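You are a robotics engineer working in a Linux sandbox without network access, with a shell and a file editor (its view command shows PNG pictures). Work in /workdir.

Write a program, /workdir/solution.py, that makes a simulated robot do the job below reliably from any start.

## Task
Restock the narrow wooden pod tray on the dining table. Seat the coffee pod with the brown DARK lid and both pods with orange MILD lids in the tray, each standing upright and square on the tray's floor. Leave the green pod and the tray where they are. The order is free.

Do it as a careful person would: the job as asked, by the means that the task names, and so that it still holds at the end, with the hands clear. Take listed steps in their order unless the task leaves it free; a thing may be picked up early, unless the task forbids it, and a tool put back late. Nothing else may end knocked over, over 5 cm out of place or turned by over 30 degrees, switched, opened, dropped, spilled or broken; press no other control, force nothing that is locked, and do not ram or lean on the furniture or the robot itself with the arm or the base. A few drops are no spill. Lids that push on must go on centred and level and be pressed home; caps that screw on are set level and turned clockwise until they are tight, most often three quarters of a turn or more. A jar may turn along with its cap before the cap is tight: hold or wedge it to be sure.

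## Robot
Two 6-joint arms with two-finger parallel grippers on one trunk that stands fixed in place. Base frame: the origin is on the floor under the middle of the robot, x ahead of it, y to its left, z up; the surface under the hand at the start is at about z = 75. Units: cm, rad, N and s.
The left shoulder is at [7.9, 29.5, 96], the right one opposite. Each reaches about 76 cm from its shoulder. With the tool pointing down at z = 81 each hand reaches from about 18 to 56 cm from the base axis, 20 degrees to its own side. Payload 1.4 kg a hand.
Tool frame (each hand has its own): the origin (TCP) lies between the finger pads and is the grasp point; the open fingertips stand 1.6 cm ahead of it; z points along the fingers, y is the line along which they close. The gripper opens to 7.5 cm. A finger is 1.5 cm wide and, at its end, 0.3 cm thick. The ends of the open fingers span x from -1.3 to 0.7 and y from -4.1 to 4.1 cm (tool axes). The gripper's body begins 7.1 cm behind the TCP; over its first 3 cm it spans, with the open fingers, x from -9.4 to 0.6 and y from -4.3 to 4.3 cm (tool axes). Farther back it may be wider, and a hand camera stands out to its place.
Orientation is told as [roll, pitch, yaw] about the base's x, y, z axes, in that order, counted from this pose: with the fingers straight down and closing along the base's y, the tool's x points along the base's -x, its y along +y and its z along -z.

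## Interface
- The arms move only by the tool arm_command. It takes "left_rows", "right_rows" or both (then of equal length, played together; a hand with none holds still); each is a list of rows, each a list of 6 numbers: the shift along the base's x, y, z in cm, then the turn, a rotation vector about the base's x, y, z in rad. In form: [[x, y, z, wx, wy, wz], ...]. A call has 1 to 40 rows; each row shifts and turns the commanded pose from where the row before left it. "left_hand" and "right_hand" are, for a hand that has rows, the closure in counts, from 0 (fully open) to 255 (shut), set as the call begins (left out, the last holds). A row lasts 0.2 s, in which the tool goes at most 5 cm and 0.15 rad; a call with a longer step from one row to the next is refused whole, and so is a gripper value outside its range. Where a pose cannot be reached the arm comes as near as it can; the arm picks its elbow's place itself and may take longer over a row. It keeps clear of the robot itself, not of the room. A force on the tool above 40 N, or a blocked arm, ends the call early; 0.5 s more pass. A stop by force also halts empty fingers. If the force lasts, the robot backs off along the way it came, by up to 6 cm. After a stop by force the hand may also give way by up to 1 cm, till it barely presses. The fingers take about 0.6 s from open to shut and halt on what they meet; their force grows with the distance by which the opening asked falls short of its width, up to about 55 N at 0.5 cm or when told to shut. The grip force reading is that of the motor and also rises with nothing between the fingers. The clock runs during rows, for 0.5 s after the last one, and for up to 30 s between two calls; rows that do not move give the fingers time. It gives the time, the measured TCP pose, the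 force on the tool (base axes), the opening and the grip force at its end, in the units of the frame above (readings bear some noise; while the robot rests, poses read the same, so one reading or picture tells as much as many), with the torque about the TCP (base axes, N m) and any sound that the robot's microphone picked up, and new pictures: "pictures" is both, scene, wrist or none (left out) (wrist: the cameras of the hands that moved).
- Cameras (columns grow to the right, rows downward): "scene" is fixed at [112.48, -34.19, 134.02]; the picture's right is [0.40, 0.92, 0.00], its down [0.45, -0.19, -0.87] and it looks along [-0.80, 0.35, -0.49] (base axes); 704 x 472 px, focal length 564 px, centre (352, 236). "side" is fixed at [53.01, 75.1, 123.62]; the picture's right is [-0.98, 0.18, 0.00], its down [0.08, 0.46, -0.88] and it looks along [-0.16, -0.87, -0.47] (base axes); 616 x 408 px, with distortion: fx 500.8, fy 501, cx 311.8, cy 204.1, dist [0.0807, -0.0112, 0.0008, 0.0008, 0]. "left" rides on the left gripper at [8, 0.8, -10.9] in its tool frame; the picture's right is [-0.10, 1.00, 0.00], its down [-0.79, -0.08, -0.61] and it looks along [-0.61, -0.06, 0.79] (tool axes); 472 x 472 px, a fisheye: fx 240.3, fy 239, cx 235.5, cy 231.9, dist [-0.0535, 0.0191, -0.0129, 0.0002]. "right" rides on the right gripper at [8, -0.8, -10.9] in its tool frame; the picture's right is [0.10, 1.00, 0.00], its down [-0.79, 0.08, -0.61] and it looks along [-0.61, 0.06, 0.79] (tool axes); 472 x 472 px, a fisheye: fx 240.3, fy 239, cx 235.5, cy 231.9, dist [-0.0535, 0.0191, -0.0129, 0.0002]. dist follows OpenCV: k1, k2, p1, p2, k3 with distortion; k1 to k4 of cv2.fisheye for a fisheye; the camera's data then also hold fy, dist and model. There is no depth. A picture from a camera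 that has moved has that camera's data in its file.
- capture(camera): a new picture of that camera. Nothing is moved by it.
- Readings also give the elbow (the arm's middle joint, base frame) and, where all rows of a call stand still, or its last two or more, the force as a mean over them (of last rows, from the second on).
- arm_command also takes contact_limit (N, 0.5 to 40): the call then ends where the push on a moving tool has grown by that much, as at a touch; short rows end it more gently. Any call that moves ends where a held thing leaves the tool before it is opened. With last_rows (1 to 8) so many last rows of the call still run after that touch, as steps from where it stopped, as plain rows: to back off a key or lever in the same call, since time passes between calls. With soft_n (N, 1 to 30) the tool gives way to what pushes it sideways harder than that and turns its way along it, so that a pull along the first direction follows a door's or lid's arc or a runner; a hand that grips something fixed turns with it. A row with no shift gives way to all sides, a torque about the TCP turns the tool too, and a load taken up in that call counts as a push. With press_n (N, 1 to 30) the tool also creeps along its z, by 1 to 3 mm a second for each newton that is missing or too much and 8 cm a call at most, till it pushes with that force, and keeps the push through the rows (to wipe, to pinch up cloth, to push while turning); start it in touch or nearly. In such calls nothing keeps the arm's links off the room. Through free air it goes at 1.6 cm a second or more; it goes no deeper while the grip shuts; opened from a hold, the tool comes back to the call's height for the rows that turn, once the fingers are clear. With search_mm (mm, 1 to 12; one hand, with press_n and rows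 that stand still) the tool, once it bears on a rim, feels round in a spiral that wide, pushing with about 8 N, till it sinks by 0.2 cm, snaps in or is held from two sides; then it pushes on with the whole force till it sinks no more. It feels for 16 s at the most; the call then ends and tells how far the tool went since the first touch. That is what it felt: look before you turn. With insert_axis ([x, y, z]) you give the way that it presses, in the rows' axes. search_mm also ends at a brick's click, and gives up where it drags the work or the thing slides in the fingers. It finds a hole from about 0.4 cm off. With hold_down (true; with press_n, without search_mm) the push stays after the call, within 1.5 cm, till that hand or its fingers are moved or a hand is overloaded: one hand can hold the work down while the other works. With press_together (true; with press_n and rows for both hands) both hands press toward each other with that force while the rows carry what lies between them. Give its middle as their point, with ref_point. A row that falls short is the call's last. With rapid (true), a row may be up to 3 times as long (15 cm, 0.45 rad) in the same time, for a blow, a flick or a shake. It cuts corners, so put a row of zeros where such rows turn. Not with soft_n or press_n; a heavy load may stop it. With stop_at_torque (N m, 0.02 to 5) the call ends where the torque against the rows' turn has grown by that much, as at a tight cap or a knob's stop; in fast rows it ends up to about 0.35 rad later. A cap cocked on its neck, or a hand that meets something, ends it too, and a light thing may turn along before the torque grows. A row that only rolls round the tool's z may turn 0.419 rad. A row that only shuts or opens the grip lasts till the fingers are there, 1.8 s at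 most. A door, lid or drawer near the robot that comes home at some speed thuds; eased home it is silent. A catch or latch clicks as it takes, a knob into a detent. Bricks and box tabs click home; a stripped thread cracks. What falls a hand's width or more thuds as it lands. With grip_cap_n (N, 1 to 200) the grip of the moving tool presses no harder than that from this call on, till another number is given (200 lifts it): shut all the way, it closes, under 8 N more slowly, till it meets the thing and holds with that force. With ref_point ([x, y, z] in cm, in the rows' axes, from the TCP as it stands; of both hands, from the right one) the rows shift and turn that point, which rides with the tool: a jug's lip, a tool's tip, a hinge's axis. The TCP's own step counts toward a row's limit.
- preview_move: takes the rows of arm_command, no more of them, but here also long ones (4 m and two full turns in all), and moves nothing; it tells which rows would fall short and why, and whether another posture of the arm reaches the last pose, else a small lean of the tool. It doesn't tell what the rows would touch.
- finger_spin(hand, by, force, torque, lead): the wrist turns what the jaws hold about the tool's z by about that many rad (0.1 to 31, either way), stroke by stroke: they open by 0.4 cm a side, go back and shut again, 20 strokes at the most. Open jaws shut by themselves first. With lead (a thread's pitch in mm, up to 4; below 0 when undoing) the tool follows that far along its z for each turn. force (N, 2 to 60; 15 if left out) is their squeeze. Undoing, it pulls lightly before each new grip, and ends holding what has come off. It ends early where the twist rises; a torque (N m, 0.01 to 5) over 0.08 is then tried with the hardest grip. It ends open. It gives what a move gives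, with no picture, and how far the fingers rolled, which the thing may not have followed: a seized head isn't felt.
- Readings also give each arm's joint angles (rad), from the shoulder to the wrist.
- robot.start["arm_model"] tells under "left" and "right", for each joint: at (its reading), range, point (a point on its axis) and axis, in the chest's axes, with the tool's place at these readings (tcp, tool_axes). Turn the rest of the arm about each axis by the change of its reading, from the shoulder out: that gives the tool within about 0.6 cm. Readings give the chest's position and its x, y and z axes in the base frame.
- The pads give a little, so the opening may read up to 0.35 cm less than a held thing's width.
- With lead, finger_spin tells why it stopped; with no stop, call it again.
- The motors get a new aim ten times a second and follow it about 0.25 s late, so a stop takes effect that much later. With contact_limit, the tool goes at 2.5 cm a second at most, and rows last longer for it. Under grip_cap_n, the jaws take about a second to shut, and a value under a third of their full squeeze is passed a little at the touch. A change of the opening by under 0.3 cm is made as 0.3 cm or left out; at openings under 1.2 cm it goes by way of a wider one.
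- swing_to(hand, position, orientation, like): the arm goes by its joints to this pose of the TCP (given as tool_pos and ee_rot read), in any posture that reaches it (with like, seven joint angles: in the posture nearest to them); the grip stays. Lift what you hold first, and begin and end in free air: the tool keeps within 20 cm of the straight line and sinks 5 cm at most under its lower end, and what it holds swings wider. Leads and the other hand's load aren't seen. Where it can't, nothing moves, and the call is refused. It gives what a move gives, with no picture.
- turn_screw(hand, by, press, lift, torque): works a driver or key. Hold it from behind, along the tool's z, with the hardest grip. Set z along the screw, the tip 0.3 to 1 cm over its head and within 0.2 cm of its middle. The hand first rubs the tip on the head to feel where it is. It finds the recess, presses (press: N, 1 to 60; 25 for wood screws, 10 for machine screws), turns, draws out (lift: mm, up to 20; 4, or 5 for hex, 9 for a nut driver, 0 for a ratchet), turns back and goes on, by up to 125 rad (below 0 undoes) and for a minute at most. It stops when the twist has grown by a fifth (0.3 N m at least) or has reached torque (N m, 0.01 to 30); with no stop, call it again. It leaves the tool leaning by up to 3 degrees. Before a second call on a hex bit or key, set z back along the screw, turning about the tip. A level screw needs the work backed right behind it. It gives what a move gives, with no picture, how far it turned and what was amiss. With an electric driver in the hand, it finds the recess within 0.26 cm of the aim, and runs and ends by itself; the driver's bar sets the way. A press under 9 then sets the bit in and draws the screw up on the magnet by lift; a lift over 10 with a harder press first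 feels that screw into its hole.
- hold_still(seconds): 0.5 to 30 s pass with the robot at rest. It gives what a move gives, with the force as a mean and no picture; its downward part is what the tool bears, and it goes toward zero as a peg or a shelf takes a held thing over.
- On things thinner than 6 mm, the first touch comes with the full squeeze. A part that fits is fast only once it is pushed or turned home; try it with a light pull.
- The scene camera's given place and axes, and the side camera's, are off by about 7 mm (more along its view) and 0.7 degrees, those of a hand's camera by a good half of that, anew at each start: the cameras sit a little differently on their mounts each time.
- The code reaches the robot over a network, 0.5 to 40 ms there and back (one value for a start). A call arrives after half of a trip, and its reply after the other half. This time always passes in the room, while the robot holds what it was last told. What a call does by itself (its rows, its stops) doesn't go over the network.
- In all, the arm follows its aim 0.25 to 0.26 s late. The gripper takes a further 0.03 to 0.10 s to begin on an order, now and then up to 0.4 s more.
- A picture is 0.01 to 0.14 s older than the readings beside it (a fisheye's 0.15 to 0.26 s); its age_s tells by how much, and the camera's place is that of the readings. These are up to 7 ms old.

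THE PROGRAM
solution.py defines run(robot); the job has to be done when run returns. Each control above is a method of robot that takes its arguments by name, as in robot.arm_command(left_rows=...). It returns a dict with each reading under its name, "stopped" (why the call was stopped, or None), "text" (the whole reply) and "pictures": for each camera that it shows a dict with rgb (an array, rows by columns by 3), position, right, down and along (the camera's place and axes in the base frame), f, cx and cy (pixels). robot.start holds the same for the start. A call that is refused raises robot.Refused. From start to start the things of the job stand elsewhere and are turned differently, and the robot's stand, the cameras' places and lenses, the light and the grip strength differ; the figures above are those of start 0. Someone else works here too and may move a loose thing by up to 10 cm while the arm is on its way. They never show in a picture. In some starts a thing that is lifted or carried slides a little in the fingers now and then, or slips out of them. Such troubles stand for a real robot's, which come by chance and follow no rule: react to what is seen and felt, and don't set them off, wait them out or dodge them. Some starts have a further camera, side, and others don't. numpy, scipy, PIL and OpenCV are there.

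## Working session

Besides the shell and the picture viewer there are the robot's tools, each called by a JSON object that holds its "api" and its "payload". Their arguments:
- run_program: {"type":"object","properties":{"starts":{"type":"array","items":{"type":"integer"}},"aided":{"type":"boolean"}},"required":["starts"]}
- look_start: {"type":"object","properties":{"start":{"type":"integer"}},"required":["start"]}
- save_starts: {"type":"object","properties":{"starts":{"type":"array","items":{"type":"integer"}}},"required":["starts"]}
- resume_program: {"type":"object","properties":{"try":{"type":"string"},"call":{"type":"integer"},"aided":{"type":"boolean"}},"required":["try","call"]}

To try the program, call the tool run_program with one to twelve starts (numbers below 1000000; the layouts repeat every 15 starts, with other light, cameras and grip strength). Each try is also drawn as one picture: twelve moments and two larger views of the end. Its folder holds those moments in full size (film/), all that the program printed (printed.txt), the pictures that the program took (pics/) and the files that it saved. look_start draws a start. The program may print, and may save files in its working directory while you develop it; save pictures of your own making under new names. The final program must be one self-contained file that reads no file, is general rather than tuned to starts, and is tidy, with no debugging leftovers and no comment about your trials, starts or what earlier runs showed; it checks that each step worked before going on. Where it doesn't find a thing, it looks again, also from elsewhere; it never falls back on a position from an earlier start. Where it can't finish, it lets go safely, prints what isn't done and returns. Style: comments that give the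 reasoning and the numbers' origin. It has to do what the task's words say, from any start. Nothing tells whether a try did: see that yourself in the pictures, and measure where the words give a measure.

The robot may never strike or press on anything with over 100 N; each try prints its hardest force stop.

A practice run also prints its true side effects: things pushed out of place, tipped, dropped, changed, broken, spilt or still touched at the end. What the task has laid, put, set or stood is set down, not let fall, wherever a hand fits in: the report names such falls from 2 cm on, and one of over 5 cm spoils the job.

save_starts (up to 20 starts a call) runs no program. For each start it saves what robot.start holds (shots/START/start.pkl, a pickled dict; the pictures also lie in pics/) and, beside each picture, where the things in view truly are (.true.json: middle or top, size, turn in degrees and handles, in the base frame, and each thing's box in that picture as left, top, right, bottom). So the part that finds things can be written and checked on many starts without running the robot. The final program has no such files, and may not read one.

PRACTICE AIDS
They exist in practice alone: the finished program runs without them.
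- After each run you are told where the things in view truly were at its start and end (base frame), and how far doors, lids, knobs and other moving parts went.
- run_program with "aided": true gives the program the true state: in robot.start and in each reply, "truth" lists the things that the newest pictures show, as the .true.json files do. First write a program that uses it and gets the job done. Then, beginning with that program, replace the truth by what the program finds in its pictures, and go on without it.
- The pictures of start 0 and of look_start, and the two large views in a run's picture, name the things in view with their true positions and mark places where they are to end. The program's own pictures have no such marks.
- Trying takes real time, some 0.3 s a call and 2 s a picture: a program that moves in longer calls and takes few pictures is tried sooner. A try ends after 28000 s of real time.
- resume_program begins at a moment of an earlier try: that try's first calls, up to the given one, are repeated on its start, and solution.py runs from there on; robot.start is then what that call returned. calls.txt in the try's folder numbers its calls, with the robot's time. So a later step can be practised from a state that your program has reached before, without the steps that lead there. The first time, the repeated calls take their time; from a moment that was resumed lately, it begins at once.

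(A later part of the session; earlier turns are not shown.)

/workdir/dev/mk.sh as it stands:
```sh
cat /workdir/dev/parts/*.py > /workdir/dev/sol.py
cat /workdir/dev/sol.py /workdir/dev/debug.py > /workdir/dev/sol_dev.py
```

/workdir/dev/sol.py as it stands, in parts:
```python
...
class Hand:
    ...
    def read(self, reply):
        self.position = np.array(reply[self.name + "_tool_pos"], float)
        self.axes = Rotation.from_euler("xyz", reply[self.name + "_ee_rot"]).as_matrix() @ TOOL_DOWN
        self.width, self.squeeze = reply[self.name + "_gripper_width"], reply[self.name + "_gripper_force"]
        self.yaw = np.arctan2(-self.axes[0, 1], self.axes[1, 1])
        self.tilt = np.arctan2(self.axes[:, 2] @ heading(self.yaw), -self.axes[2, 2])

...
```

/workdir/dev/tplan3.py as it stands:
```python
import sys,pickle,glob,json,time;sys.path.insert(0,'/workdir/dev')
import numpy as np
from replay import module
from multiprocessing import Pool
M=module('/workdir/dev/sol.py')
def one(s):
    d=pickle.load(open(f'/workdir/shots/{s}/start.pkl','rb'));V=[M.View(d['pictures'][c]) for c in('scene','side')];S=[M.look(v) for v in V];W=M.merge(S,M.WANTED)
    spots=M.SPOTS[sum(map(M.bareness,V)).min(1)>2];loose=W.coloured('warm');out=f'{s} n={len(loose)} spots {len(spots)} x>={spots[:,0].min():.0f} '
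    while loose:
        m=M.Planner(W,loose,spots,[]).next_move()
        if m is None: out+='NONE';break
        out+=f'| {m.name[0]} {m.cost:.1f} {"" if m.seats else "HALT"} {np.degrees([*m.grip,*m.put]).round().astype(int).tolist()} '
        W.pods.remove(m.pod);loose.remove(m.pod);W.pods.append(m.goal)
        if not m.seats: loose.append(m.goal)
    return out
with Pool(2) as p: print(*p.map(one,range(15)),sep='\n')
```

```bash
cd /workdir; cat dev/x_slip3.py dev/x_cap.py; sh dev/mk.sh; cmp solution.py dev/sol_020.py && echo same; timeout 500 python3 dev/tplan3.py | tail -20
```

```text
# ---- test prelude: lose one pod somewhere along its way, at carrying height
_put=Job.put;_st={}
def _slip(job,hand):
    raw=job.robot._r
    if not _st:
        rng=np.random.default_rng(int(abs(raw.start['left_tool_pos'][0])*1000)+7);_st.update(rng=rng,key=rng.integers(3),done=False)
    if not _st['done'] and len(job.seated())==_st['key']:
        _st['done']=True;rng=_st['rng'];tray=job.scene.tray
        rows=lambda R,**k: raw.arm_command(**{hand.name+'_rows':[list(map(float,r)) for r in R]},**k)
        d=(tray.origin+rng.uniform(-6,6)*tray.axes[:,0]-hand.position)*[1,1,0]*rng.uniform(.15,1.1)+1.0*UP
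        n=int(np.linalg.norm(d)/2)+3;w=np.r_[rng.normal(0,.1,2),0]
        R=[[*d/n,*w/n]]*n
        rows(R+[STILL]*2);rows([STILL]*8,**{hand.name+'_hand':100 if rng.random()<0 else 70})
        rows((-np.array(R)).tolist()+[STILL]*2);rows([STILL]*4,**{hand.name+'_hand':255})
        hand.resting=False
        T={tuple(t['centre']):t['tilt'] for c in ('scene','side') for t in raw.capture(camera=c).get('truth',[]) if 'coffee' in t['name']}
        print('dropped',_st['key'],[(tray.local(np.array(c)).round(1).tolist(),t) for c,t in T.items() if t>3 or min(apart(c,p.origin) for p in job.scene.pods)>2.5])
    return _put(job,hand)
Job.put=_slip

# ---- test prelude: cap on calls
_step=Job.step
def _capped(job,giving_up):
    if len(job.robot.log)>CAP: print('capped');return False
    return _step(job,giving_up)
Job.step=_capped
same
0 n=3 spots 14 x>=38 | r 0.2  [15, 15, 38, 15] | l 0.9  [0, 30, -38, 30] | l 0.2  [-15, 10, -38, 10] 
1 n=3 spots 15 x>=38 | r 0.3  [0, 10, 30, 10] | l 0.1  [-22, 10, -30, 10] | l 0.3  [-22, 20, -45, 20] 
2 n=3 spots 9 x>=44 | l 0.3  [-30, 20, -45, 20] | l 1.6  [-22, 40, -30, 40] | r 0.2  [15, 15, 30, 15] 
3 n=3 spots 16 x>=32 | r 0.4  [15, 15, 30, 15] | l 0.2  [-15, 10, -45, 10] | l 0.1  [-30, 15, -38, 15] 
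4 n=3 spots 9 x>=32 | l 0.2  [-15, 10, -38, 10] | r 0.1  [15, 10, 30, 10] | l 0.9  [-15, 30, -45, 30] 
5 n=3 spots 19 x>=38 | l 2.8  [-45, 45, -53, 45] | l 2.9  [-22, 50, -38, 50] | r 0.3  [0, 20, 22, 20] 
6 n=3 spots 21 x>=32 | l 0.4  [7, 20, -15, 20] | r 0.6  [60, 25, 30, 25] | l 0.9  [-82, 25, -60, 25] 
7 n=3 spots 22 x>=38 | l 1.2  [-45, 35, -22, 35] | l 0.4  [7, 20, -7, 20] | l 1.0  [-15, 30, -53, 30] 
8 n=3 spots 23 x>=38 | r 0.9  [7, 30, 22, 30] | l 1.7  [-22, 40, -38, 40] | l 0.9  [-7, 30, -38, 30] 
9 n=3 spots 11 x>=38 | l 2.2  [-22, 45, -22, 45] | r 0.9  [0, 30, 22, 30] | r 1.8  [38, 40, 45, 40] 
10 n=3 spots 8 x>=44 | l 5.8  [-30, 55, -45, 55] | l 0.4  [-22, 20, -45, 20] | r 0.4  [60, 10, 30, 10] 
11 n=3 spots 25 x>=32 | l 0.7  [-22, 25, -60, 25] | r 0.1  [38, 10, 22, 10] | r 0.4  [-38, 5, 22, 5] 
12 n=3 spots 9 x>=38 | l 0.1  [-30, 10, -45, 10] | r 0.1  [22, 10, 38, 10] | l 0.4  [-7, 20, -22, 20] 
13 n=3 spots 17 x>=38 | l 0.1  [-38, 10, -45, 10] | r 0.2  [22, 10, 38, 10] | l 0.3  [-15, 20, -30, 20] 
14 n=3 spots 10 x>=44 | r 0.3  [0, 10, 38, 10] | l 1.2  [-15, 35, -22, 35] | l 0.6  [-22, 25, -15, 25] 
```

```bash
cd /workdir; sed -n 1,420p dev/sol.py
```

```text
"""Seat the DARK pod and both MILD pods upright in the narrow wooden tray.

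All cameras together give a map of the tray and the pods. A small planner picks
the hand, the lean of the tool and the place in the tray. Each grip and each
set-down is then steered by the hand's own camera, because the arm's readings
can be a centimetre and several degrees off. Lengths are in cm, angles in rad.
"""
import copy
import itertools
from collections import namedtuple
from functools import cached_property

import cv2
import numpy as np
from scipy.spatial.transform import Rotation

# ---------------------------------------------------------------- the things

TABLE_Z = 75.0                        # given; each view refines it for itself
POD_HEIGHT, POD_RADIUS = 4.6, 2.3     # a pod is a tapered cup with a foil lid
LID_RADIUS = 2.25                     # the coloured part, within a pale rim
NECK_RADIUS, FOOT_RADIUS = 2.15, 1.7  # the cup under its rim and at its foot
LYING = 1.44                          # its lean when it lies on its rim and its foot
TRAY_SIZE = np.array([24.0, 7.5, 2.0])
TRAY_WALL, TRAY_FLOOR = 0.7, 0.5      # so it is 22.6 x 6.1 inside
TRAY_CORNER = 1.0                     # radii, measured in pictures: of its corners,
TRAY_FOOT, TRAY_RIM = 0.6, 0.25       # and of its wall's lower and upper edge
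# Nothing beyond this patch of table is within either arm's reach.
WORK_X, WORK_Y = (16.0, 82.0), (-56.0, 56.0)
# Where a pod could be set down for a new grip, if the table proves to be bare there.
SPOTS = np.array([(x, y, TABLE_Z) for x in range(32, 57, 6) for y in range(-36, 37, 8)])

UP = np.array([0.0, 0.0, 1.0])
TOOL_DOWN = np.diag([-1.0, 1.0, -1.0])   # the tool's axes at zero roll, pitch, yaw
SIDE = {"left": 1, "right": -1}
WANTED = {"warm": 3, "green": 1}         # DARK and MILD lids are both "warm": all three go in


class Setback(Exception):
    """A step did not work out; the job goes on from a fresh look."""


def turn(vector):
    return Rotation.from_rotvec(vector).as_matrix()


def unit(vectors):
    return vectors / (np.linalg.norm(vectors, axis=-1, keepdims=True) + 1e-12)


def ramp(values, low, high):
    """A soft threshold: 0 up to low, 1 from high on."""
    return np.clip((values - low) / (high - low), 0, 1)


def circle(radius, z, angles):
    return np.stack([radius * np.cos(angles), radius * np.sin(angles), np.full(np.shape(angles), z)], -1)


def heading(yaw):
    return circle(1.0, 0.0, yaw)


def apart(a, b):
    """The distance between two points, seen from above."""
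    return float(np.hypot(a[0] - b[0], a[1] - b[1]))


# ------------------------------------------------------------------ pictures

class View:
    """One picture: its camera, its colour maps, and a correction of its pose.

    The correction (fix) is a tilt about the base's x and y around a pivot, and
    a lift. It makes the table lie level at TABLE_Z. For a hand's camera the
    pivot is the TCP, so what is measured near the fingers holds for the arm's
    readings, however far off these are.
    """

    def __init__(self, picture, hand=None):
        self.lens, self.fixed = picture, hand is None
        self.expected = np.zeros(3)
        if self.fixed:
            self.origin = np.array(picture["position"], float)
            self.axes = np.array([picture[k] for k in ("right", "down", "along")], float).T
            self.pivot = self.origin
            self.doubt = np.array([0.012, 0.012, 0.7])      # given: 0.7 degrees, 7 mm
        else:
            self.origin = hand.position + hand.axes @ hand.camera_origin
            self.axes = hand.axes @ hand.camera_axes
            self.pivot = hand.position
            self.doubt = np.array([0.05, 0.05, 0.6])        # given: 2 to 6 degrees, some mm
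        self.limit = 3.5 * self.doubt
        if hand is not None and hand.fix is not None:
            # Most of an arm's error stays with it from one posture to the next.
            self.expected, self.doubt = hand.fix * [0.7, 0.7, 1], np.array([0.035, 0.035, 0.3])
        self.fix = self.expected
        self.map_colours(picture["rgb"])
        self.fingers = np.zeros_like(self.hidden)
        for finger in hand.finger_corners() if hand is not None else []:
            self.hide(finger, self.fingers)
        self.hidden = np.maximum(self.hidden, self.fingers)

    def corrected(self, origin, axes, fix=None):
        """The true pose of something that rides with the camera and is read to be here."""
        fix = self.fix if fix is None else fix
        tilt = turn([fix[0], fix[1], 0.0])
        return self.pivot + tilt @ (origin - self.pivot) + fix[2] * UP, tilt @ axes

    def camera(self, fix=None):
        return self.corrected(self.origin, self.axes, fix)

    def eye(self):
        return self.camera()[0]

    def plausible(self):
        return bool((np.abs(self.fix) < self.limit).all())

    def project(self, points, fix=None):
        origin, axes = self.camera(fix)
        x, y, z = np.moveaxis((points - origin) @ axes, -1, 0)
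        lens, k = self.lens, self.lens.get("dist")
        if lens.get("model") == "fisheye":
            off = np.hypot(x, y) + 1e-9
            angle = np.arctan2(off, z)
            seen = np.minimum(angle, 1.35)      # the polynomial folds back far outside the picture
            gain = (seen * np.polyval([k[3], k[2], k[1], k[0], 1], seen ** 2) + angle - seen) / off
            x, y = x * gain, y * gain
        else:
            x, y = x / np.maximum(z, 1e-3), y / np.maximum(z, 1e-3)
            if k is not None:
                r2 = np.minimum(x * x + y * y, 1.5)
                gain = np.polyval([k[4], k[1], k[0], 1], r2)
                x, y = (x * gain + 2 * k[2] * x * y + k[3] * (r2 + 2 * x * x),
                        y * gain + 2 * k[3] * x * y + k[2] * (r2 + 2 * y * y))
        return np.stack([lens["cx"] + lens["f"] * x, lens["cy"] + lens.get("fy", lens["f"]) * y], -1)

    def scale(self, point):
        """Pixels per cm at this point."""
        return self.lens["f"] / np.linalg.norm(point - self.eye(), axis=-1)

    @staticmethod
    def sample(image, pixels, outside=0.0):
        """The image's values at these pixels, which come in an array of any shape."""
        flat = np.clip(pixels.reshape(-1, 2), -9, 9999).astype(np.float32)
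        rows = np.pad(flat, ((0, -len(flat) % 256), (0, 0))).reshape(-1, 256, 2)
        values = cv2.remap(image, rows, None, cv2.INTER_LINEAR, borderValue=(outside,) * 3)
        return values.reshape(-1, *image.shape[2:])[:len(flat)].reshape(pixels.shape[:-1] + image.shape[2:])

    def table_white(self, rgb):
        """The marble's colour in this picture, to take out exposure and cast."""
        x, y = np.meshgrid(np.arange(32.0, 80.0), np.arange(-45.0, 45.0))
        colours = self.sample(rgb, self.project(np.stack([x, y, x * 0 + TABLE_Z], -1))).reshape(-1, 3)
        colours = colours[colours.min(1) > 10]
        if len(colours) < 100:
            colours = rgb.reshape(-1, 3) + 1
        colours = colours[colours.min(1) > 0.6 * np.percentile(colours.min(1), 85)]
        unclipped = colours[colours.max(1) < 250]
        tints = unclipped if len(unclipped) > 20 else colours
        return np.median(tints / tints.mean(1, keepdims=True), 0) * np.median(colours.mean(1))

    def map_colours(self, rgb):
        """How much each pixel looks like a warm lid, the green lid, wood or table.

        (R - G) / (R - B) hardly changes under shadow or white glare. It is 0.33
        to 0.46 on the wood, 0.3 on a cup and 0.5 to 0.7 on orange and brown
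        lids. Where the red channel clips, both drop, the more the paler they get.
        """
        raw = cv2.GaussianBlur(rgb.astype(np.float32), (0, 0), 0.7)
        self.colour = (raw / self.table_white(raw)).astype(np.float32)
        r, g, b = np.moveaxis(self.colour, -1, 0)
        strength = (r - b) / (r + 0.1)
        hue = (r - g) / np.maximum(r - b, 1e-3)
        clipped = ramp(raw[..., 0], 244, 252) * np.interp(strength, [0.1, 0.2, 0.35, 0.7], [0, 0.2, 0.2, 0.06])
        # Clipped marble turns greenish when balanced, so green must show in the raw colours too.
        green = np.minimum((g - r) / (g + 0.1), (raw[..., 1] - raw[..., 0]) / (raw[..., 1] + 20) + 0.03)
        light = self.colour.mean(-1)
        self.maps = {
            "warm": ramp(hue + clipped, 0.45, 0.50) * ramp(strength, 0.04, 0.11),
            "green": ramp(green, 0.04, 0.10) * ramp(g - b, -0.04, 0.0),
            "wood": (1 - ramp(hue + np.minimum(clipped, 0.07), 0.45, 0.50)) * ramp(strength, 0.22, 0.40),
            "tinted": ramp(strength, 0.22, 0.40),       # takes in shaded wood, which turns as red as a lid
            "table": ramp(light, 0.38, 0.48) * (1 - ramp(strength, 0.15, 0.25)),
            "finger": (1 - ramp(light, 0.40, 0.60)) * (1 - ramp(strength, 0.20, 0.35)),
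        }
        # The robot is black and grey; what lies behind it is unknown.
        self.hidden = ((light < 0.33) & (np.abs(strength) < 0.16) & (green < 0.08)).astype(np.float32)

    def hide(self, points, mask=None):
        """Mark what lies behind the convex body with these corners as unknown."""
        mask = self.hidden if mask is None else mask
        hull = cv2.convexHull(np.clip(self.project(points), -2000, 2000).round().astype(np.int32))
        cv2.fillConvexPoly(mask, hull, 1.0)
        cv2.polylines(mask, [hull], True, 1.0, 2)

    def sharpness(self, points):
        """Pixels per cm of table at these points, the foreshortened way."""
        return -unit(points - self.eye())[..., 2] * self.scale(points)

    def tells(self, points):
        """Which of these points on the table are seen steeply and closely enough to tell."""
        rays = unit(points - self.eye())
        return (rays[..., 2] < -0.14) & (self.sharpness(points) > 1.0) & (rays @ self.camera()[1][:, 2] > 0.3)

    def say(self, points):
        """How much this view counts for a faint shape at these points: its pixels per cm over 3."""
        clear = self.sample(cv2.dilate(self.hidden, np.ones((15, 15))), self.project(points), 1.0) < 0.1
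        return self.tells(points) * clear * np.maximum(self.scale(points) - 3, 0)

    @cached_property
    def grain(self):
        """Each pixel's slope of light and tint, as the cosine and sine of twice its direction.

        Slopes under 1.2 % a pixel fade out, for the cameras' noise is about that.
        """
        r, _, b = np.moveaxis(self.colour, -1, 0)
        dy, dx = np.gradient(np.dstack([np.log(self.colour.mean(-1) + 0.1), (r - b) / (r + 0.1)]), axis=(0, 1))
        xx, yy, xy = (dx * dx).sum(-1), (dy * dy).sum(-1), (dx * dy).sum(-1)
        gain = (1 - cv2.dilate(self.hidden, np.ones((5, 5)))) / (xx + yy + 0.012 ** 2)
        return np.dstack([(xx - yy) * gain, 2 * xy * gain]).astype(np.float32)

    def edge_across(self, pixels, normals):
        """1 where an edge runs across the normal, -1 where one runs along it, 0 where there is none."""
        x, y = np.moveaxis(normals, -1, 0)
        return (self.sample(self.grain, pixels) * np.stack([x * x - y * y, 2 * x * y], -1)).sum(-1)

    def find_edges(self, pixels, normals, reach, colour, plain, hidden):
        """Along each outward normal, find where this colour ends, within reach pixels.

        The colour map tells which edge is meant; at the points marked plain, any
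        clear edge will do. The steepest change next to it tells where it is, to
        a fraction of a pixel. Gives the offsets, which of them are edges, and
        which could be seen.
        """
        half = int(np.ceil(2 * reach))
        steps = np.arange(-half - 6, half + 7) * 0.5
        line = pixels[:, None] + normals[:, None] * steps[:, None]

        def band(values, first, last):
            return np.mean([values[:, 6 + k:7 + 2 * half + k] for k in range(first, last + 1)], 0)

        likeness, rgb = self.sample(self.maps[colour], line), self.sample(self.colour, line)
        blocked = band(self.sample(hidden, line, 1.0), -2, 6) > 0.25
        change = band(rgb, 1, 2) - band(rgb, -2, -1)
        # The tray's shadow begins at its foot, so there only a change of tint counts.
        slope = np.abs(change[..., 0] - change[..., 2]) if colour == "tinted" else np.linalg.norm(change, axis=-1)
        contrast = np.linalg.norm(band(rgb, 2, 5) - band(rgb, -5, -2), axis=-1)
        drop = np.where(np.reshape(plain, (-1, 1)), slope / (slope + 0.07),
                        band(likeness, -6, -2) - band(likeness, 2, 6)) * ~blocked
        offsets = steps[6:-6]
        best = np.argmax(drop - 0.25 * np.abs(offsets) / reach, 1)
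        weight = slope ** 4 * (np.abs(offsets - offsets[best, None]) <= 2) + 1e-12
        rows = np.arange(len(best))
        found = (drop[rows, best] > 0.4) & (contrast[rows, best] > 0.09)
        return (weight * offsets).sum(1) / weight.sum(1), found, found | ~blocked[:, half]


# --------------------------------------------------- things and their outlines

FREE = 10.0     # a doubt so wide that it holds nothing back


class Thing:
    """A body of known shape at origin and axes, to be fitted to a picture.

    doubt says how far it may be from there (x, y, z and turns about them; 0
    is fixed). outline(eye) gives, in its own frame, points on its outline as
    seen from the eye, the outline's direction there, points inside it, and
    which of them are plain edges that no colour map shows.
    """

    def __init__(self, origin, axes, doubt):
        self.origin, self.axes, self.doubt = np.array(origin, float), axes, np.array(doubt, float)
        self.weight = 0.0       # how much its sighting counts in the map
        # For each point of the outline, after a fit:
        self.on_edge = self.in_sight = np.zeros(1, bool)

    def support(self):
        """The share of its outline in sight that lies on an edge."""
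        return self.on_edge.sum() / max(self.in_sight.sum(), 1)

    def belied(self, support):
        """Is enough of its outline in sight to tell, and has it less than this support?"""
        return self.in_sight.sum() > 10 and self.support() < support

    def world(self, points):
        return self.origin + points @ self.axes.T

    def local(self, points):
        return (points - self.origin) @ self.axes


class Pod(Thing):
    """Its origin is the middle of its lid, and its z points out of the lid."""

    def __init__(self, origin, colour, axes=np.eye(3), doubt=(FREE, FREE, 0.1, 0, 0, 0)):
        super().__init__(origin, axes, doubt)
        self.colour = colour

    def outline(self, eye):
        angles = np.linspace(0, 2 * np.pi, 40, endpoint=False)
        return circle(LID_RADIUS, 0, angles), circle(1, 0, angles + np.pi / 2), np.zeros((40, 3)), False

    def corners(self, margin=0.0):
        angles = np.linspace(0, 2 * np.pi, 16, endpoint=False)
        return self.world(np.vstack([circle(POD_RADIUS + margin, margin, angles),
                                     circle(FOOT_RADIUS + margin, -POD_HEIGHT - margin, angles)]))

    def shows_letters(self, view):
        """Lids carry white letters, which lookalike patches of floor or chair lack."""
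        angles = np.linspace(0, 2 * np.pi, 30, endpoint=False)
        spots = np.vstack([circle(radius, 0, angles) for radius in (0.3, 0.7, 1.1, 1.5, 1.8)])
        blue = view.sample(view.colour, view.project(self.world(spots)))[:, 2]
        return np.ptp(np.percentile(blue, [20, 92])) > 0.06 and np.percentile(blue, 92) > 0.25

    def foot(self):
        return self.origin - POD_HEIGHT * self.axes[:, 2]

    def middle(self):
        return self.origin - POD_HEIGHT / 2 * self.axes[:, 2]

    def bottom(self):
        return self.corners()[:, 2].min()

    def lean(self):
        return np.arccos(np.clip(self.axes[2, 2], -1, 1))

    def fallen(self):
        return self.lean() > 0.6        # from here on its weight hangs outside its foot


class WholePod(Pod):
    """A pod fitted by its cup as well: for close views, where the lid may be edge-on or turned away."""

    @staticmethod
    def shows_lid(eye):
        return eye[2] > 0.2 * np.linalg.norm(eye)

    def outline(self, eye):
        taper = (NECK_RADIUS - FOOT_RADIUS) / POD_HEIGHT
        facing = np.arctan2(eye[1], eye[0])
        # The cup's side is seen within this angle of the part that faces the eye.
        half = np.arccos(np.clip((NECK_RADIUS + taper * eye[2]) / np.hypot(eye[0], eye[1]), -1, 1))
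        depths = np.linspace(-0.7, 0.4 - POD_HEIGHT, 10)
        parts = []
        for angle in (facing - half, facing + half) if 0.6 < half < 2.6 else ():
            side = circle(NECK_RADIUS + taper * depths, 0, np.full(10, angle)) + depths[:, None] * UP
            parts.append((side, np.tile(unit(side[0] - side[-1]), (10, 1)), depths[:, None] * UP))
        # The outline follows an end's near arc, or its far arc if that end faces the eye.
        near, far = (middle + np.linspace(-0.8, 0.8, 14) * width
                     for middle, width in ((facing, half), (facing + np.pi, np.pi - half)))
        lid_shows = self.shows_lid(eye)
        foot_faces, foot_shows = eye[2] < -POD_HEIGHT, eye[2] + POD_HEIGHT < -0.2 * np.linalg.norm(eye)
        ends = [(FOOT_RADIUS, -POD_HEIGHT, far)] if foot_faces else []
        if half > 0.6 and (foot_shows or not foot_faces):
            ends.append((FOOT_RADIUS, -POD_HEIGHT, near))
        if half > 0.6 and not lid_shows:
            ends.append((POD_RADIUS, 0, far if eye[2] > 0 else near))
        for radius, z, angles in ends:
            parts.append((circle(radius, z, angles), circle(1, 0, angles + np.pi / 2),
                          np.tile(-POD_HEIGHT / 2 * UP, (14, 1))))
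        plain = sum(len(part[0]) for part in parts)
        if lid_shows:
            parts.append(super().outline(eye)[:3])
        points, along, inside = map(np.vstack, zip(*parts))
        return points, along, inside, np.arange(len(points)) < plain


class HeldPod(WholePod):
    """In the hand's shade a brown lid turns black. Its place is well known there, so any edge will do."""

    def outline(self, eye):
        return *super().outline(eye)[:3], True


class Tray(Thing):
    """Its origin is under its middle, on the table, and its x runs along it."""

    colour = "tinted"

    def __init__(self, x, y, yaw, doubt=(FREE, FREE, 0, 0, 0, 1)):
        super().__init__([x, y, TABLE_Z], turn(yaw * UP), doubt)

    def outline(self, eye):
        a, b = TRAY_SIZE[:2] / 2 - TRAY_CORNER
        # 30 points along each side, then 16 round each end, its corners included.
        bends = np.r_[-1.1, -0.8, -0.5, np.zeros(10), 0.5, 0.8, 1.1]
        across = np.r_[[-b] * 3, np.linspace(-b, b, 10), [b] * 3]
        core = np.array([(x, s * b, 0) for s in (1, -1) for x in np.linspace(-a, a, 30)]
                        + [(s * a, s * y, 0) for s in (1, -1) for y in across])
        out = circle(1, 0, np.r_[[np.pi / 2] * 30, [-np.pi / 2] * 30, bends, bends + np.pi])
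        points = core + TRAY_CORNER * out
        # A wall that faces the eye ends where the ray grazes its rounded foot, any other at its rim.
        facing = ((eye - points) * out).sum(1)[:, None]
        radius = np.where(facing > 0, TRAY_FOOT, TRAY_RIM)
        centre = points - radius * out + np.where(facing > 0, radius, TRAY_SIZE[2] - radius) * UP
        points = centre + radius * unit((eye[2] - TRAY_SIZE[2] / 2) * out - facing * UP)
        return points, np.cross(UP, out), points - out, False

    def yaw(self):
        return np.arctan2(self.axes[1, 0], self.axes[0, 0])

    def turned_from(self, other):
        """Its yaw less the other's; both ends of a tray are alike."""
        return (self.yaw() - other.yaw() + np.pi / 2) % np.pi - np.pi / 2

    def matches(self, other):
        """Do these agree within the errors of two cameras? 6 degrees of a hand's are 6 cm across the table."""
        return apart(self.origin, other.origin) < 8.0 and abs(self.turned_from(other)) < 0.22

    def pinned(self):
        """Did the fit find three of its four walls? Pods may well cover the fourth."""
        walls = np.add.reduceat(self.on_edge.astype(int), [0, 30, 60, 76])
        return self.support() > 0.7 and np.sort(walls)[1] >= 4 and walls.sum() >= 24

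    def holds(self, point, margin=0.0):
        """Is this point over the tray's floor, margin or more from its walls?"""
        return bool((np.abs(self.local(point)[:2]) < TRAY_SIZE[:2] / 2 - TRAY_WALL - margin).all())
```

```bash
cd /workdir; cp dev/sol.py dev/sol_022.py; (cat dev/sol_dev.py; echo "CAP=470"; cat dev/x_slip3.py dev/x_cap.py) > solution.py; python3 -c "import ast;ast.parse(open('solution.py').read())"; sed -n 1290,1656p dev/sol.py
```

```text
                continue
            for goals in itertools.permutations(slots, len(order)):
                around = [[*staying, *order[n + 1:], *goals[:n]] for n in range(len(order))]
                if any(apart(goal.origin, other.middle()) < SPACING
                       for goal, others in zip(goals, around) for other in others):
                    continue
                moves = [min((way(pod, goal, others, names if pod is order[0] else SIDE)
                              for way in (self.direct, self.relayed)), key=lambda move: move.cost)
                         for pod, goal, others in zip(order, goals, around)]
                # A later pod that is out of reach must not hold up the others.
                cost = moves[0].cost + sum(min(move.cost, 100) for move in moves[1:])
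                if cost < best[0]:
                    best = (cost, moves[0], around[0])
        _, move, others = best
        return move if move is None or move.name is not None else self.halt(move.pod, move.goal, others, names)


# -------------------------------------------------------------------- the job

# Further places for a hand's camera (x, y, z, yaw, tilt; mirrored on the right).
LOOKOUTS = ((42.0, 14.0, 98.0, -0.5, 0.1), (34.0, 22.0, 98.0, 0.0, -0.1), (44.0, 36.0, 98.0, -0.9, 0.1),
            (62.0, 18.0, 96.0, -0.2, 0.7))
# A descent halts at these heights, and goes to each only if it is no farther off
# sideways than this. Fingertips pass a rim, and a foot the tray's wall, at about
# 2 cm, with 1.4 and 1.3 cm to spare; the way down takes up the error as well.
LEVELS = ((9.0, np.inf), (6.0, 2.0), (3.2, 1.5), (1.4, 0.9), (0.0, 0.7))


def descend(hand, pose, way_left, sideways, deeper):
    """Steer the hand down to a place, by way_left(): the shift still to go, as seen now.

    It may end off by so much sideways, and by so much too deep.
    """
    lag = np.zeros(3)
    for halts in range(14):
        way = way_left()
        height, off = -way[2], np.hypot(way[0], way[1])
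        # Friction makes the last millimetres a matter of luck, so don't insist for ever.
        ease = 0.05 * max(halts - 6, 0)
        if -deeper - ease < height < 0.35 + ease and off < sideways + ease:
            return
        # Go down about half of the height at a time: a stretched arm may overshoot by 2 cm.
        level = min([z for z, allowed in LEVELS if off < allowed and z > 0.45 * height - 1.2], default=LEVELS[0][0])
        aim = hand.go(hand.position + way + level * UP, *pose, 0.5 + level / 4)
        # Below the lids, more lag than friction gives means that the hand bears on something.
        lag = lag + aim - hand.position if level < POD_HEIGHT else np.zeros(3)
        if lag[2] < -3.2 or np.hypot(lag[0], lag[1]) > 1.8:
            hand.shift(-lag, 1.0)
            raise Setback(f"the {hand.name} hand met something on its way down")
    raise Setback(f"the {hand.name} hand did not settle at its place")


def touch_down(hand, way_left, doubt):
    """Lower the held pod till it stands, then take the push off, lest the hand sink as it opens.

    The height that way_left() gives may be off by doubt.
    """
    push = 0.0
    while push < 3.2:
        before = hand.position[2]
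        hand.shift(-0.45 * UP, 0.25)
        sunk = before - hand.position[2]
        push += 0.45 - sunk
        # A hand that stalls may only be taking up friction, so the view has to agree.
        way = way_left()
        if way[2] > 1.0 + doubt:
            break
        if sunk < 0.2 and -way[2] < (0.45 if push < 1.5 else doubt):
            hand.shift(max(push, 0.1) * UP, 0.5)
            return way
    hand.shift(max(push, 0.1) * UP, 0.5)
    raise Setback("the pod did not come to stand")


class Job:
    def __init__(self, robot):
        self.robot = robot
        self.hands = {name: Hand(robot, name) for name in SIDE}
        self.scene = Scene(None, [])
        self.bareness = np.zeros((len(SPOTS), 1))
        self.seats = []         # where pods were set down, from the tray's middle
        self.upset = False      # a pod may have fallen over
        self.setbacks = 0       # in a row
        self.failures = []      # the hand, its place, yaw and tilt at each setback

    def wanted(self):
        """How many pods of each colour there are, other than in a hand."""
        return {**WANTED, "warm": WANTED["warm"] - sum(hand.load is not None for hand in self.hands.values())}

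    def seated(self):
        """The pods that stand in the tray where a hand has set one down. One that fell in is set anew."""
        tray = self.scene.tray
        return [pod for pod in self.scene.coloured("warm")
                if tray is not None and tray.holds(pod.origin) and not pod.fallen()
                and any(apart(pod.origin, tray.origin + seat) < 2.5 for seat in self.seats)]

    def loose(self):
        return [pod for pod in self.scene.coloured("warm") if pod not in self.seated()]

    def planner(self):
        bare = self.bareness.min(1) > 2         # the vote of one fair view
        return Planner(self.scene, self.loose(), SPOTS[bare], self.failures)

    def survey(self):
        """Map the table anew. Where something is missing, clear the view and look from elsewhere.

        Gives True if it came to looking from everywhere.
        """
        def fixed_views():
            return [View(self.robot.capture(camera=name)["pictures"][name])
                    for name in ("scene", "side") if name in self.robot.start["pictures"]]

        def rounds():
            hands = list(self.hands.values())
            yield fixed_views() + [hand.view() for hand in hands]
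            moved = [hand for hand in hands if not hand.parked]
            for hand in moved:
                hand.park()
            if moved:
                yield fixed_views() + [hand.view() for hand in moved]
            for hand in hands:
                for lookout in LOOKOUTS:
                    hand.visit(*lookout)
                    # A parked arm may have stood in a fixed camera's way.
                    yield [hand.view()] + (fixed_views() if lookout is LOOKOUTS[0] else [])
                hand.park()

        scenes, count = [], self.wanted()["warm"]
        thorough = self.upset or self.setbacks > 1
        for done, views in enumerate(rounds()):
            scenes += [look(view) for view in views]
            self.bareness = self.bareness + sum(map(bareness, views))
            self.scene = merge(scenes, self.wanted())
            # The green pod only has to be avoided, so it is not sought for long.
            if (not thorough and self.scene.tray is not None and len(self.scene.coloured("warm")) == count
                    and (self.scene.coloured("green") or done >= 3)):
                return False
        # A fixed camera counts once: with its picture that shows the most.
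        scenes.sort(key=lambda scene: -scene.view.hidden.sum())
        best = {tuple(scene.view.origin): scene for scene in scenes}
        self.scene = with_fallen(self.scene, list(best.values()), count)
        self.upset = any(pod.fallen() for pod in self.scene.pods)
        return True

    def refresh(self, view):
        """Bring the map up to date from one close view, and give what that view shows."""
        seen = look(view, self.scene)
        for thing in self.scene.pods + ([self.scene.tray] if self.scene.tray is not None else []):
            thing.weight = 2.0      # less than any clear sighting, more than a far or grazing one
        self.scene = merge([seen, self.scene], self.wanted())
        return seen

    def approach(self, move):
        """Bring the hand over the pod. Gives the move, the view and the pod as they prove from there."""
        hand = self.hands[move.name]
        for other in self.hands.values():
            if other is not hand:
                other.park()
        hand.rise()
        for changes in range(3):
            hand.go(grip_place(move.pod, tool_axes(*move.grip)) + HOVER * UP, *move.grip, 4.0)
            view = hand.view()
            pod = self.refresh(view).nearest(move.pod, 4.5)
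            mapped = pod and self.scene.nearest(pod, 3.0)
            if mapped not in self.loose():
                raise Setback("the pod is not where it was")
            planner = self.planner()
            if changes:         # don't waver between ways that are about as good
                planner.begun[mapped] = move.grip
            earlier, move = move, planner.next_move(mapped, [hand.name])
            if move is None:
                raise Setback("seen from close by, the pod cannot be taken this way")
            if np.abs(np.subtract(move.grip, earlier.grip)).max() < 0.3:
                return move, view, pod
        raise Setback("the looks at the pod do not agree")

    def pick(self, move):
        move, view, pod = self.approach(move)
        hand = self.hands[move.name]
        pod = WholePod(pod.origin, "warm", pod.axes, pod.doubt)

        def unknown(view):
            hidden, eye = view.fingers.copy(), view.eye()
            for other in self.scene.pods:
                if other is not move.pod and apart(other.middle(), eye) < apart(pod.middle(), eye):
                    view.hide(other.corners(0.2), hidden)
            return hidden

        tracker = Tracker(view, pod, (pod.doubt > 0) * [0.4, 0.4, 0.02, 0.01, 0.01, 0.03], unknown(view))

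        def way_left():
            before, view = pod.origin, hand.view()
            view.fix = tracker.view.fix
            tracker.update(view, unknown(view))
            # Without its lid in sight, a good part of a pod's outline is too faint to find.
            if pod.belied(0.35 if pod.fallen() else 0.5) or apart(pod.origin, before) > 2.0:
                raise Setback("the pod has moved")
            position, axes = view.corrected(hand.position, hand.axes)
            return grip_place(pod, axes) - position

        descend(hand, move.grip, way_left, sideways=0.35, deeper=0.3)
        # The fingers centre the pod between them.
        position, axes = tracker.view.corrected(hand.position, hand.axes)
        load = Pod((pod.origin - position) @ axes * [1, 0, 1], "warm", axes.T @ pod.axes)
        hand.fix, hand.taken_at = tracker.view.fix, (hand.position + hand.axes @ load.origin, *move.grip)
        hand.top_heavy = pod.fallen()
        self.scene.pods.remove(move.pod)
        hand.grip()
        if not hand.grips_pod():
            self.upset = True
            raise Setback("the grip missed the pod")
        hand.load = load

    def plan_put(self, hand, view):
        """The move that sets down the held pod."""
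        pod, planner = hand.carried(view), self.planner()
        planner.held[pod] = hold_of(pod, hand.yaw, hand.tilt)
        move = planner.next_move(pod, [hand.name])
        if move is None:
            raise Setback("there is no place in reach for the held pod")
        return move

    def carry(self, hand):
        """Bring the held pod near its place. Gives the move, and what the hand sees there.

        The tray may have been moved and the pod may have slid, so the place is
        chosen again after each look, till a look bears the last choice out.
        """
        view = hand.view()
        hand.held_pod(view)
        move = self.plan_put(hand, view)
        for misses in range(4):
            # A hand that leans far looks past the place under it, so it stands back to look.
            back = 14 * max(move.put[1] - 0.35, 0) + 3 * misses
            stand = grip_place(move.goal, tool_axes(*move.put)) - back * heading(move.put[0])
            hand.go(np.r_[stand[:2], hand.clear_z()], *move.put, 2.5)
            view = hand.view()
            view.hide(hand.held_pod(view).corners(0.4))
            seen = self.refresh(view)
            earlier, move = move, self.plan_put(hand, view)
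            if (apart(move.goal.origin, earlier.goal.origin) < 3.5 and (seen.tray is not None or not move.seats)
                    and np.abs(np.subtract(move.put, earlier.put)).max() < 0.3):
                return move, seen
        self.survey()
        raise Setback("the place for the pod is not in sight")

    def put(self, hand):
        move, seen = self.carry(hand)
        (self.seat if move.seats else self.set_aside)(hand, move, seen)

    def seat(self, hand, move, seen):
        """Stand the held pod in the tray."""
        def unknown(view):
            for other in self.scene.pods:
                view.hide(other.corners(0.5))
            return view.hidden

        # The place is kept in the tray's own frame, on its middle line.
        tray = seen.tray
        slot = np.array([(move.goal.origin - self.scene.tray.origin) @ tray.axes[:, 0], 0, TRAY_FLOOR])
        tray.doubt[:2] = 1.0
        tracker = Tracker(seen.view, tray, (0.15, 0.15, 0, 0, 0, 0.01), unknown(seen.view))

        def way_left():
            view = hand.view()
            view.fix = view.expected = tracker.view.fix
            view.hide(hand.held_pod(view).corners(0.4))
            tracker.update(view, unknown(view))
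            if tray.belied(0.5):
                raise Setback("the tray has moved")
            pod = hand.carried(view)
            return np.r_[(tray.world(slot) - pod.foot())[:2], move.goal.bottom() - pod.bottom()]

        # Sideways corrections end just above the floor, where they drag nothing.
        descend(hand, move.put, lambda: way_left() + 0.6 * UP, sideways=0.45, deeper=0.9)
        way = touch_down(hand, way_left, doubt=1.0)     # on the tray's wall, the pod would be 1.5 cm too high
        if np.hypot(way[0], way[1]) > 1.1:              # the foot has 1.35 cm to the wall
            raise Setback("the pod came down off its place")
        self.seats.append(move.goal.origin - self.scene.tray.origin)
        # The view's heights are good to about 0.2 cm.
        hand.release(TABLE_Z + TRAY_SIZE[2] + 0.2 - hand.tips_z(tracker.view))

    def set_aside(self, hand, move, seen):
        """Set the held pod down on the table, for a new grip."""
        def way_left():
            view = hand.view()
            view.fix = seen.view.fix
            height = hand.held_pod(view).bottom() - TABLE_Z
            return np.r_[(grip_place(move.goal, hand.axes) - hand.position)[:2], -height]

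        # Bare marble gives the view no scale, so the last 2 cm go by feel.
        descend(hand, move.put, lambda: way_left() + 2.0 * UP, sideways=0.7, deeper=1.5)
        touch_down(hand, way_left, doubt=2.5)
        self.upset |= move.goal.fallen()
        hand.release()

    def put_back(self, hand):
        """Set the held pod down where and as it was taken."""
        place, *pose = hand.taken_at
        position = place - tool_axes(*pose) @ hand.load.origin
        hand.go(np.r_[position[:2], hand.clear_z()], *pose, 2.5)
        descend(hand, pose, lambda: position - hand.position, sideways=0.8, deeper=0.5)
        hand.release()

    def clear_hands(self):
        """Empty hands open, and all go up into free air."""
        for hand in self.hands.values():
            if hand.load is not None and not hand.grips_pod():
                hand.load, self.upset = None, True
            if hand.load is None and hand.width < RELEASE_WIDTH - 0.3:
                hand.release()
            hand.rise()
            if hand.load is None and hand.width < OPEN_WIDTH - 0.3:
                hand.set_opening(OPEN_WIDTH)

    def step(self, giving_up):
        """Do what is next. Gives False when there is nothing more that can be done."""
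        self.clear_hands()
        for hand in self.hands.values():
            if hand.load is not None:
                # After three tries, a new grip is likelier to help than a fourth.
                (self.put_back if giving_up or self.setbacks > 2 else self.put)(hand)
                return True
        searched = self.survey()
        move = None if giving_up else self.planner().next_move()
        if move is not None:
            self.pick(move)
            return True
        # The last word is with a look from clear hands, and with a full search if a pod is left.
        busy = [hand for hand in self.hands.values() if not hand.parked]
        for hand in busy:
            hand.park()
        self.upset = not searched and len(self.seated()) < WANTED["warm"]
        return bool(busy) or self.upset

    def run(self):
        for hand in self.hands.values():
            hand.park()
        # The job takes eight steps if all goes well; a fallen pod adds up to seven.
        giving_up = False
        for count in range(32):
            giving_up |= count >= 27 or self.setbacks > 7
            try:
                if self.setbacks > 10 or not self.step(giving_up):
                    break
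                self.setbacks = 0
            except (Setback, self.robot.Refused) as setback:
                print("Setback:", setback)
                self.setbacks += 1
                self.failures += [(hand.name, hand.position, hand.yaw, hand.tilt)
                                  for hand in self.hands.values() if not hand.parked]
        self.report()

    def report(self):
        seated = len(self.seated())
        if seated == WANTED["warm"]:
            print("Done: all three pods stand in the tray.")
            return
        print("Not done: the tray was not found." if self.scene.tray is None else
              f"Not done: {seated} of the three pods were seen standing in the tray.")
        for pod in self.loose():
            x, y, _ = pod.middle()
            print(f"A pod that is not seated {'lies' if pod.fallen() else 'stands'} at x = {x:.0f}, y = {y:.0f}.")


def run(robot):
    Job(robot).run()
```

{"api": "run_program", "payload": {"starts": [107,110,142,147,150,151,153,154], "aided": true}}

```text
start 107: the program ran to its end; ended at 488 s after 307 calls; force stops 0; side effects: pod on the floor; picture: runs/022_start107/film.png
truly, at the start (base frame, cm): dark coffee pod middle [46.1, -19.3, 77.3], turned -151.0 degrees; pod tray top [49.7, -5.0, 75.5], turned -171.0 degrees; mild coffee pod middle [44.8, 8.6, 77.3], turned -21.0 degrees; mild coffee pod middle [61.1, 8.1, 77.3], turned -127.0 degrees; pod tray middle [49.7, -5.0, 76.0], turned -171.0 degrees
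truly, at the end (base frame, cm): dark coffee pod middle [49.8, -4.7, 77.8], turned 155.0 degrees; pod tray top [49.7, -5.0, 75.5], turned -171.0 degrees; mild coffee pod middle [41.8, -6.3, 77.8], turned -36.0 degrees; decaf coffee pod middle [60.0, -23.6, 77.3], turned 90.0 degrees; pod tray middle [49.7, -5.0, 76.0], turned -171.0 degrees
dropped 1 [([-2.8, 27.2, -72.7], 180)]
Setback: the pod slipped out
Setback: the pod has moved
Setback: seen from close by, the pod cannot be taken this way
Not done: 2 of the three pods were seen standing in the tray.

start 110: the program ran to its end; ended at 617 s after 357 calls; force stops 0; side effects: none; picture: runs/022_start110/film.png
truly, at the start (base frame, cm): dark coffee pod middle [59.7, -31.8, 77.3], turned -43.0 degrees; pod tray top [49.3, -14.5, 75.5], turned 51.0 degrees; mild coffee pod middle [65.1, 13.1, 77.3], turned -134.0 degrees; mild coffee pod middle [65.6, 4.8, 77.3], turned 131.0 degrees; pod tray middle [49.3, -14.5, 76.0], turned 51.0 degrees
truly, at the end (base frame, cm): dark coffee pod middle [44.6, -20.4, 77.8], turned -29.0 degrees; pod tray top [49.3, -14.5, 75.5], turned 51.0 degrees; mild coffee pod middle [53.7, -7.9, 77.8], turned 119.0 degrees; mild coffee pod middle [70.3, 1.7, 77.3], turned 136.0 degrees; pod tray middle [49.3, -14.5, 76.0], turned 51.0 degrees; decaf coffee pod middle [65.2, -23.0, 77.3], turned 90.0 degrees
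dropped 0 [([30.0, 11.9, 2.3], 180), ([25.3, -6.0, 2.3], 0)]
Setback: the pod slipped out
Not done: 2 of the three pods were seen standing in the tray.
A pod that is not seated stands at x = 71, y = 2.

start 142: the program ran to its end; ended at 865 s after 488 calls; force stops 0; side effects: none; picture: runs/022_start142/film.png
truly, at the start (base frame, cm): dark coffee pod middle [42.8, -3.8, 77.3], turned -132.0 degrees; pod tray top [58.7, 15.0, 75.5], turned 94.0 degrees; mild coffee pod middle [33.4, 34.1, 77.3], turned -93.0 degrees; mild coffee pod middle [48.9, 17.9, 77.3], turned 47.0 degrees; pod tray middle [58.7, 15.0, 76.0], turned 94.0 degrees; decaf coffee pod middle [55.0, -7.6, 77.3], turned 90.0 degrees
truly, at the end (base frame, cm): dark coffee pod middle [58.6, 7.2, 77.8], turned -107.0 degrees; pod tray top [57.5, 14.9, 75.5], turned 97.0 degrees; mild coffee pod middle [57.6, 23.0, 77.8], turned -106.0 degrees; mild coffee pod middle [57.9, 14.5, 77.8], turned -29.0 degrees; pod tray middle [57.5, 14.9, 76.0], turned 97.0 degrees; decaf coffee pod middle [55.0, -7.6, 77.3], turned 90.0 degrees
dropped 2 [([3.4, -0.2, 2.8], 180)]
Setback: the pod slipped out
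Setback: the pod is not where it was
Setback: the pod is not where it was
Setback: the pod slipped out
Setback: the tray has moved
capped
Not done: 1 of the three pods were seen standing in the tray.
A pod that is not seated stands at x = 61, y = 5.

start 147: the program ran to its end; ended at 815 s after 470 calls; force stops 0; side effects: none; picture: runs/022_start147/film.png
truly, at the start (base frame, cm): dark coffee pod middle [36.4, -18.1, 77.3], turned 76.0 degrees; pod tray top [42.2, -3.7, 75.5], turned 18.0 degrees; mild coffee pod middle [42.0, 9.5, 77.3], turned -147.0 degrees; mild coffee pod middle [56.5, 20.6, 77.3], turned 135.0 degrees; pod tray middle [42.2, -3.7, 76.0], turned 18.0 degrees; decaf coffee pod middle [55.0, -19.4, 77.3], turned 90.0 degrees
truly, at the end (base frame, cm): dark coffee pod middle [34.7, -5.9, 77.8], turned 91.0 degrees; pod tray top [42.2, -3.7, 75.5], turned 18.0 degrees; mild coffee pod middle [41.8, -3.7, 77.8], turned -130.0 degrees; mild coffee pod middle [45.7, -2.3, 77.5], turned -121.0 degrees; decaf coffee pod middle [55.0, -19.4, 77.3], turned 90.0 degrees; pod tray middle [42.2, -3.7, 76.0], turned 18.0 degrees
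dropped 0 [([3.9, 17.1, 2.3], 180)]
Setback: the pod slipped out
Setback: the tray has moved
Setback: the left arm was stopped (stopped in row 6 (left hand): the held thing left the tool; the commanded pose is now the measured one)
Not done: 2 of the three pods were seen standing in the tray.
A pod that is not seated lies at x = 46, y = -2.

start 150: the program ran to its end; ended at 401 s after 275 calls; force stops 0; side effects: none; picture: runs/022_start150/film.png
truly, at the start (base frame, cm): dark coffee pod middle [39.2, -18.3, 77.3], turned -20.0 degrees; pod tray top [44.9, 2.5, 75.5], turned -26.0 degrees; mild coffee pod middle [41.5, 21.5, 77.3], turned -37.0 degrees; mild coffee pod middle [62.9, 27.3, 77.3], turned 20.0 degrees; pod tray middle [44.9, 2.5, 76.0], turned -26.0 degrees; decaf coffee pod middle [60.0, -11.8, 77.3], turned 90.0 degrees
truly, at the end (base frame, cm): dark coffee pod middle [38.0, 6.0, 77.8], turned 10.0 degrees; pod tray top [44.9, 2.5, 75.5], turned -26.0 degrees; mild coffee pod middle [45.0, 2.6, 77.8], turned -60.0 degrees; mild coffee pod middle [52.0, -1.0, 77.8], turned 21.0 degrees; decaf coffee pod middle [60.0, -11.8, 77.3], turned 90.0 degrees; pod tray middle [44.9, 2.5, 76.0], turned -26.0 degrees
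dropped 0 [([-4.8, 1.2, 2.8], 0)]
Setback: the pod slipped out
Done: all three pods stand in the tray.

start 151: the program ran to its end; ended at 620 s after 382 calls; force stops 0; side effects: none; picture: runs/022_start151/film.png
truly, at the start (base frame, cm): dark coffee pod middle [35.0, -27.9, 77.3], turned 159.0 degrees; pod tray top [44.7, 2.8, 75.5], turned -83.0 degrees; mild coffee pod middle [35.3, 16.8, 77.3], turned 88.0 degrees; mild coffee pod middle [55.7, 13.4, 77.3], turned -61.0 degrees; decaf coffee pod middle [46.7, -18.0, 77.3], turned 90.0 degrees; pod tray middle [44.7, 2.8, 76.0], turned -83.0 degrees
truly, at the end (base frame, cm): dark coffee pod middle [45.5, -4.9, 77.8], turned -127.0 degrees; pod tray top [44.6, 2.8, 75.5], turned -82.0 degrees; mild coffee pod middle [43.7, 10.3, 77.8], turned 81.0 degrees; mild coffee pod middle [44.8, 2.8, 77.8], turned -97.0 degrees; decaf coffee pod middle [46.7, -18.0, 77.3], turned 90.0 degrees; pod tray middle [44.6, 2.8, 76.0], turned -82.0 degrees
dropped 0 [([6.8, 1.6, 2.8], 180)]
Setback: the pod slipped out
Setback: the pod has moved
Done: all three pods stand in the tray.

start 153: the program ran to its end; ended at 721 s after 411 calls; force stops 0; side effects: none; picture: runs/022_start153/film.png
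truly, at the start (base frame, cm): dark coffee pod middle [32.2, -23.2, 77.3], turned -86.0 degrees; pod tray top [44.1, -2.2, 75.5], turned 157.0 degrees; mild coffee pod middle [42.3, 23.0, 77.3], turned 14.0 degrees; mild coffee pod middle [44.3, 9.7, 77.3], turned -85.0 degrees; decaf coffee pod middle [45.1, -18.0, 77.3], turned 90.0 degrees; pod tray middle [44.1, -2.2, 76.0], turned 157.0 degrees
truly, at the end (base frame, cm): dark coffee pod middle [51.5, -5.0, 77.8], turned -84.0 degrees; pod tray top [44.1, -2.2, 75.5], turned 157.0 degrees; mild coffee pod middle [44.2, -2.5, 77.8], turned -109.0 degrees; mild coffee pod middle [37.0, 0.8, 77.8], turned -97.0 degrees; decaf coffee pod middle [45.1, -18.0, 77.3], turned 90.0 degrees; pod tray middle [44.1, -2.2, 76.0], turned 157.0 degrees
dropped 1 [([14.7, -22.3, 2.3], 180)]
Setback: the pod slipped out
Done: all three pods stand in the tray.

start 154: the program ran to its end; ended at 328 s after 241 calls; force stops 0; side effects: none; picture: runs/022_start154/film.png
truly, at the start (base frame, cm): dark coffee pod middle [42.5, -18.0, 77.3], turned 16.0 degrees; pod tray top [40.3, -0.2, 75.5], turned -47.0 degrees; mild coffee pod middle [41.0, 21.7, 77.3], turned -178.0 degrees; mild coffee pod middle [61.6, 15.4, 77.3], turned -149.0 degrees; pod tray middle [40.3, -0.2, 76.0], turned -47.0 degrees; decaf coffee pod middle [55.0, -21.8, 77.3], turned 90.0 degrees
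truly, at the end (base frame, cm): dark coffee pod middle [45.6, -6.0, 77.8], turned 31.0 degrees; pod tray top [40.3, -0.3, 75.5], turned -47.0 degrees; mild coffee pod middle [34.9, 5.6, 77.8], turned 160.0 degrees; mild coffee pod middle [40.5, -0.1, 77.8], turned 148.0 degrees; decaf coffee pod middle [55.0, -21.8, 77.3], turned 90.0 degrees; pod tray middle [40.3, -0.3, 76.0], turned -47.0 degrees
dropped 2 [([-5.0, -6.0, 2.3], 0)]
Setback: the pod slipped out
Done: all three pods stand in the tray.
```

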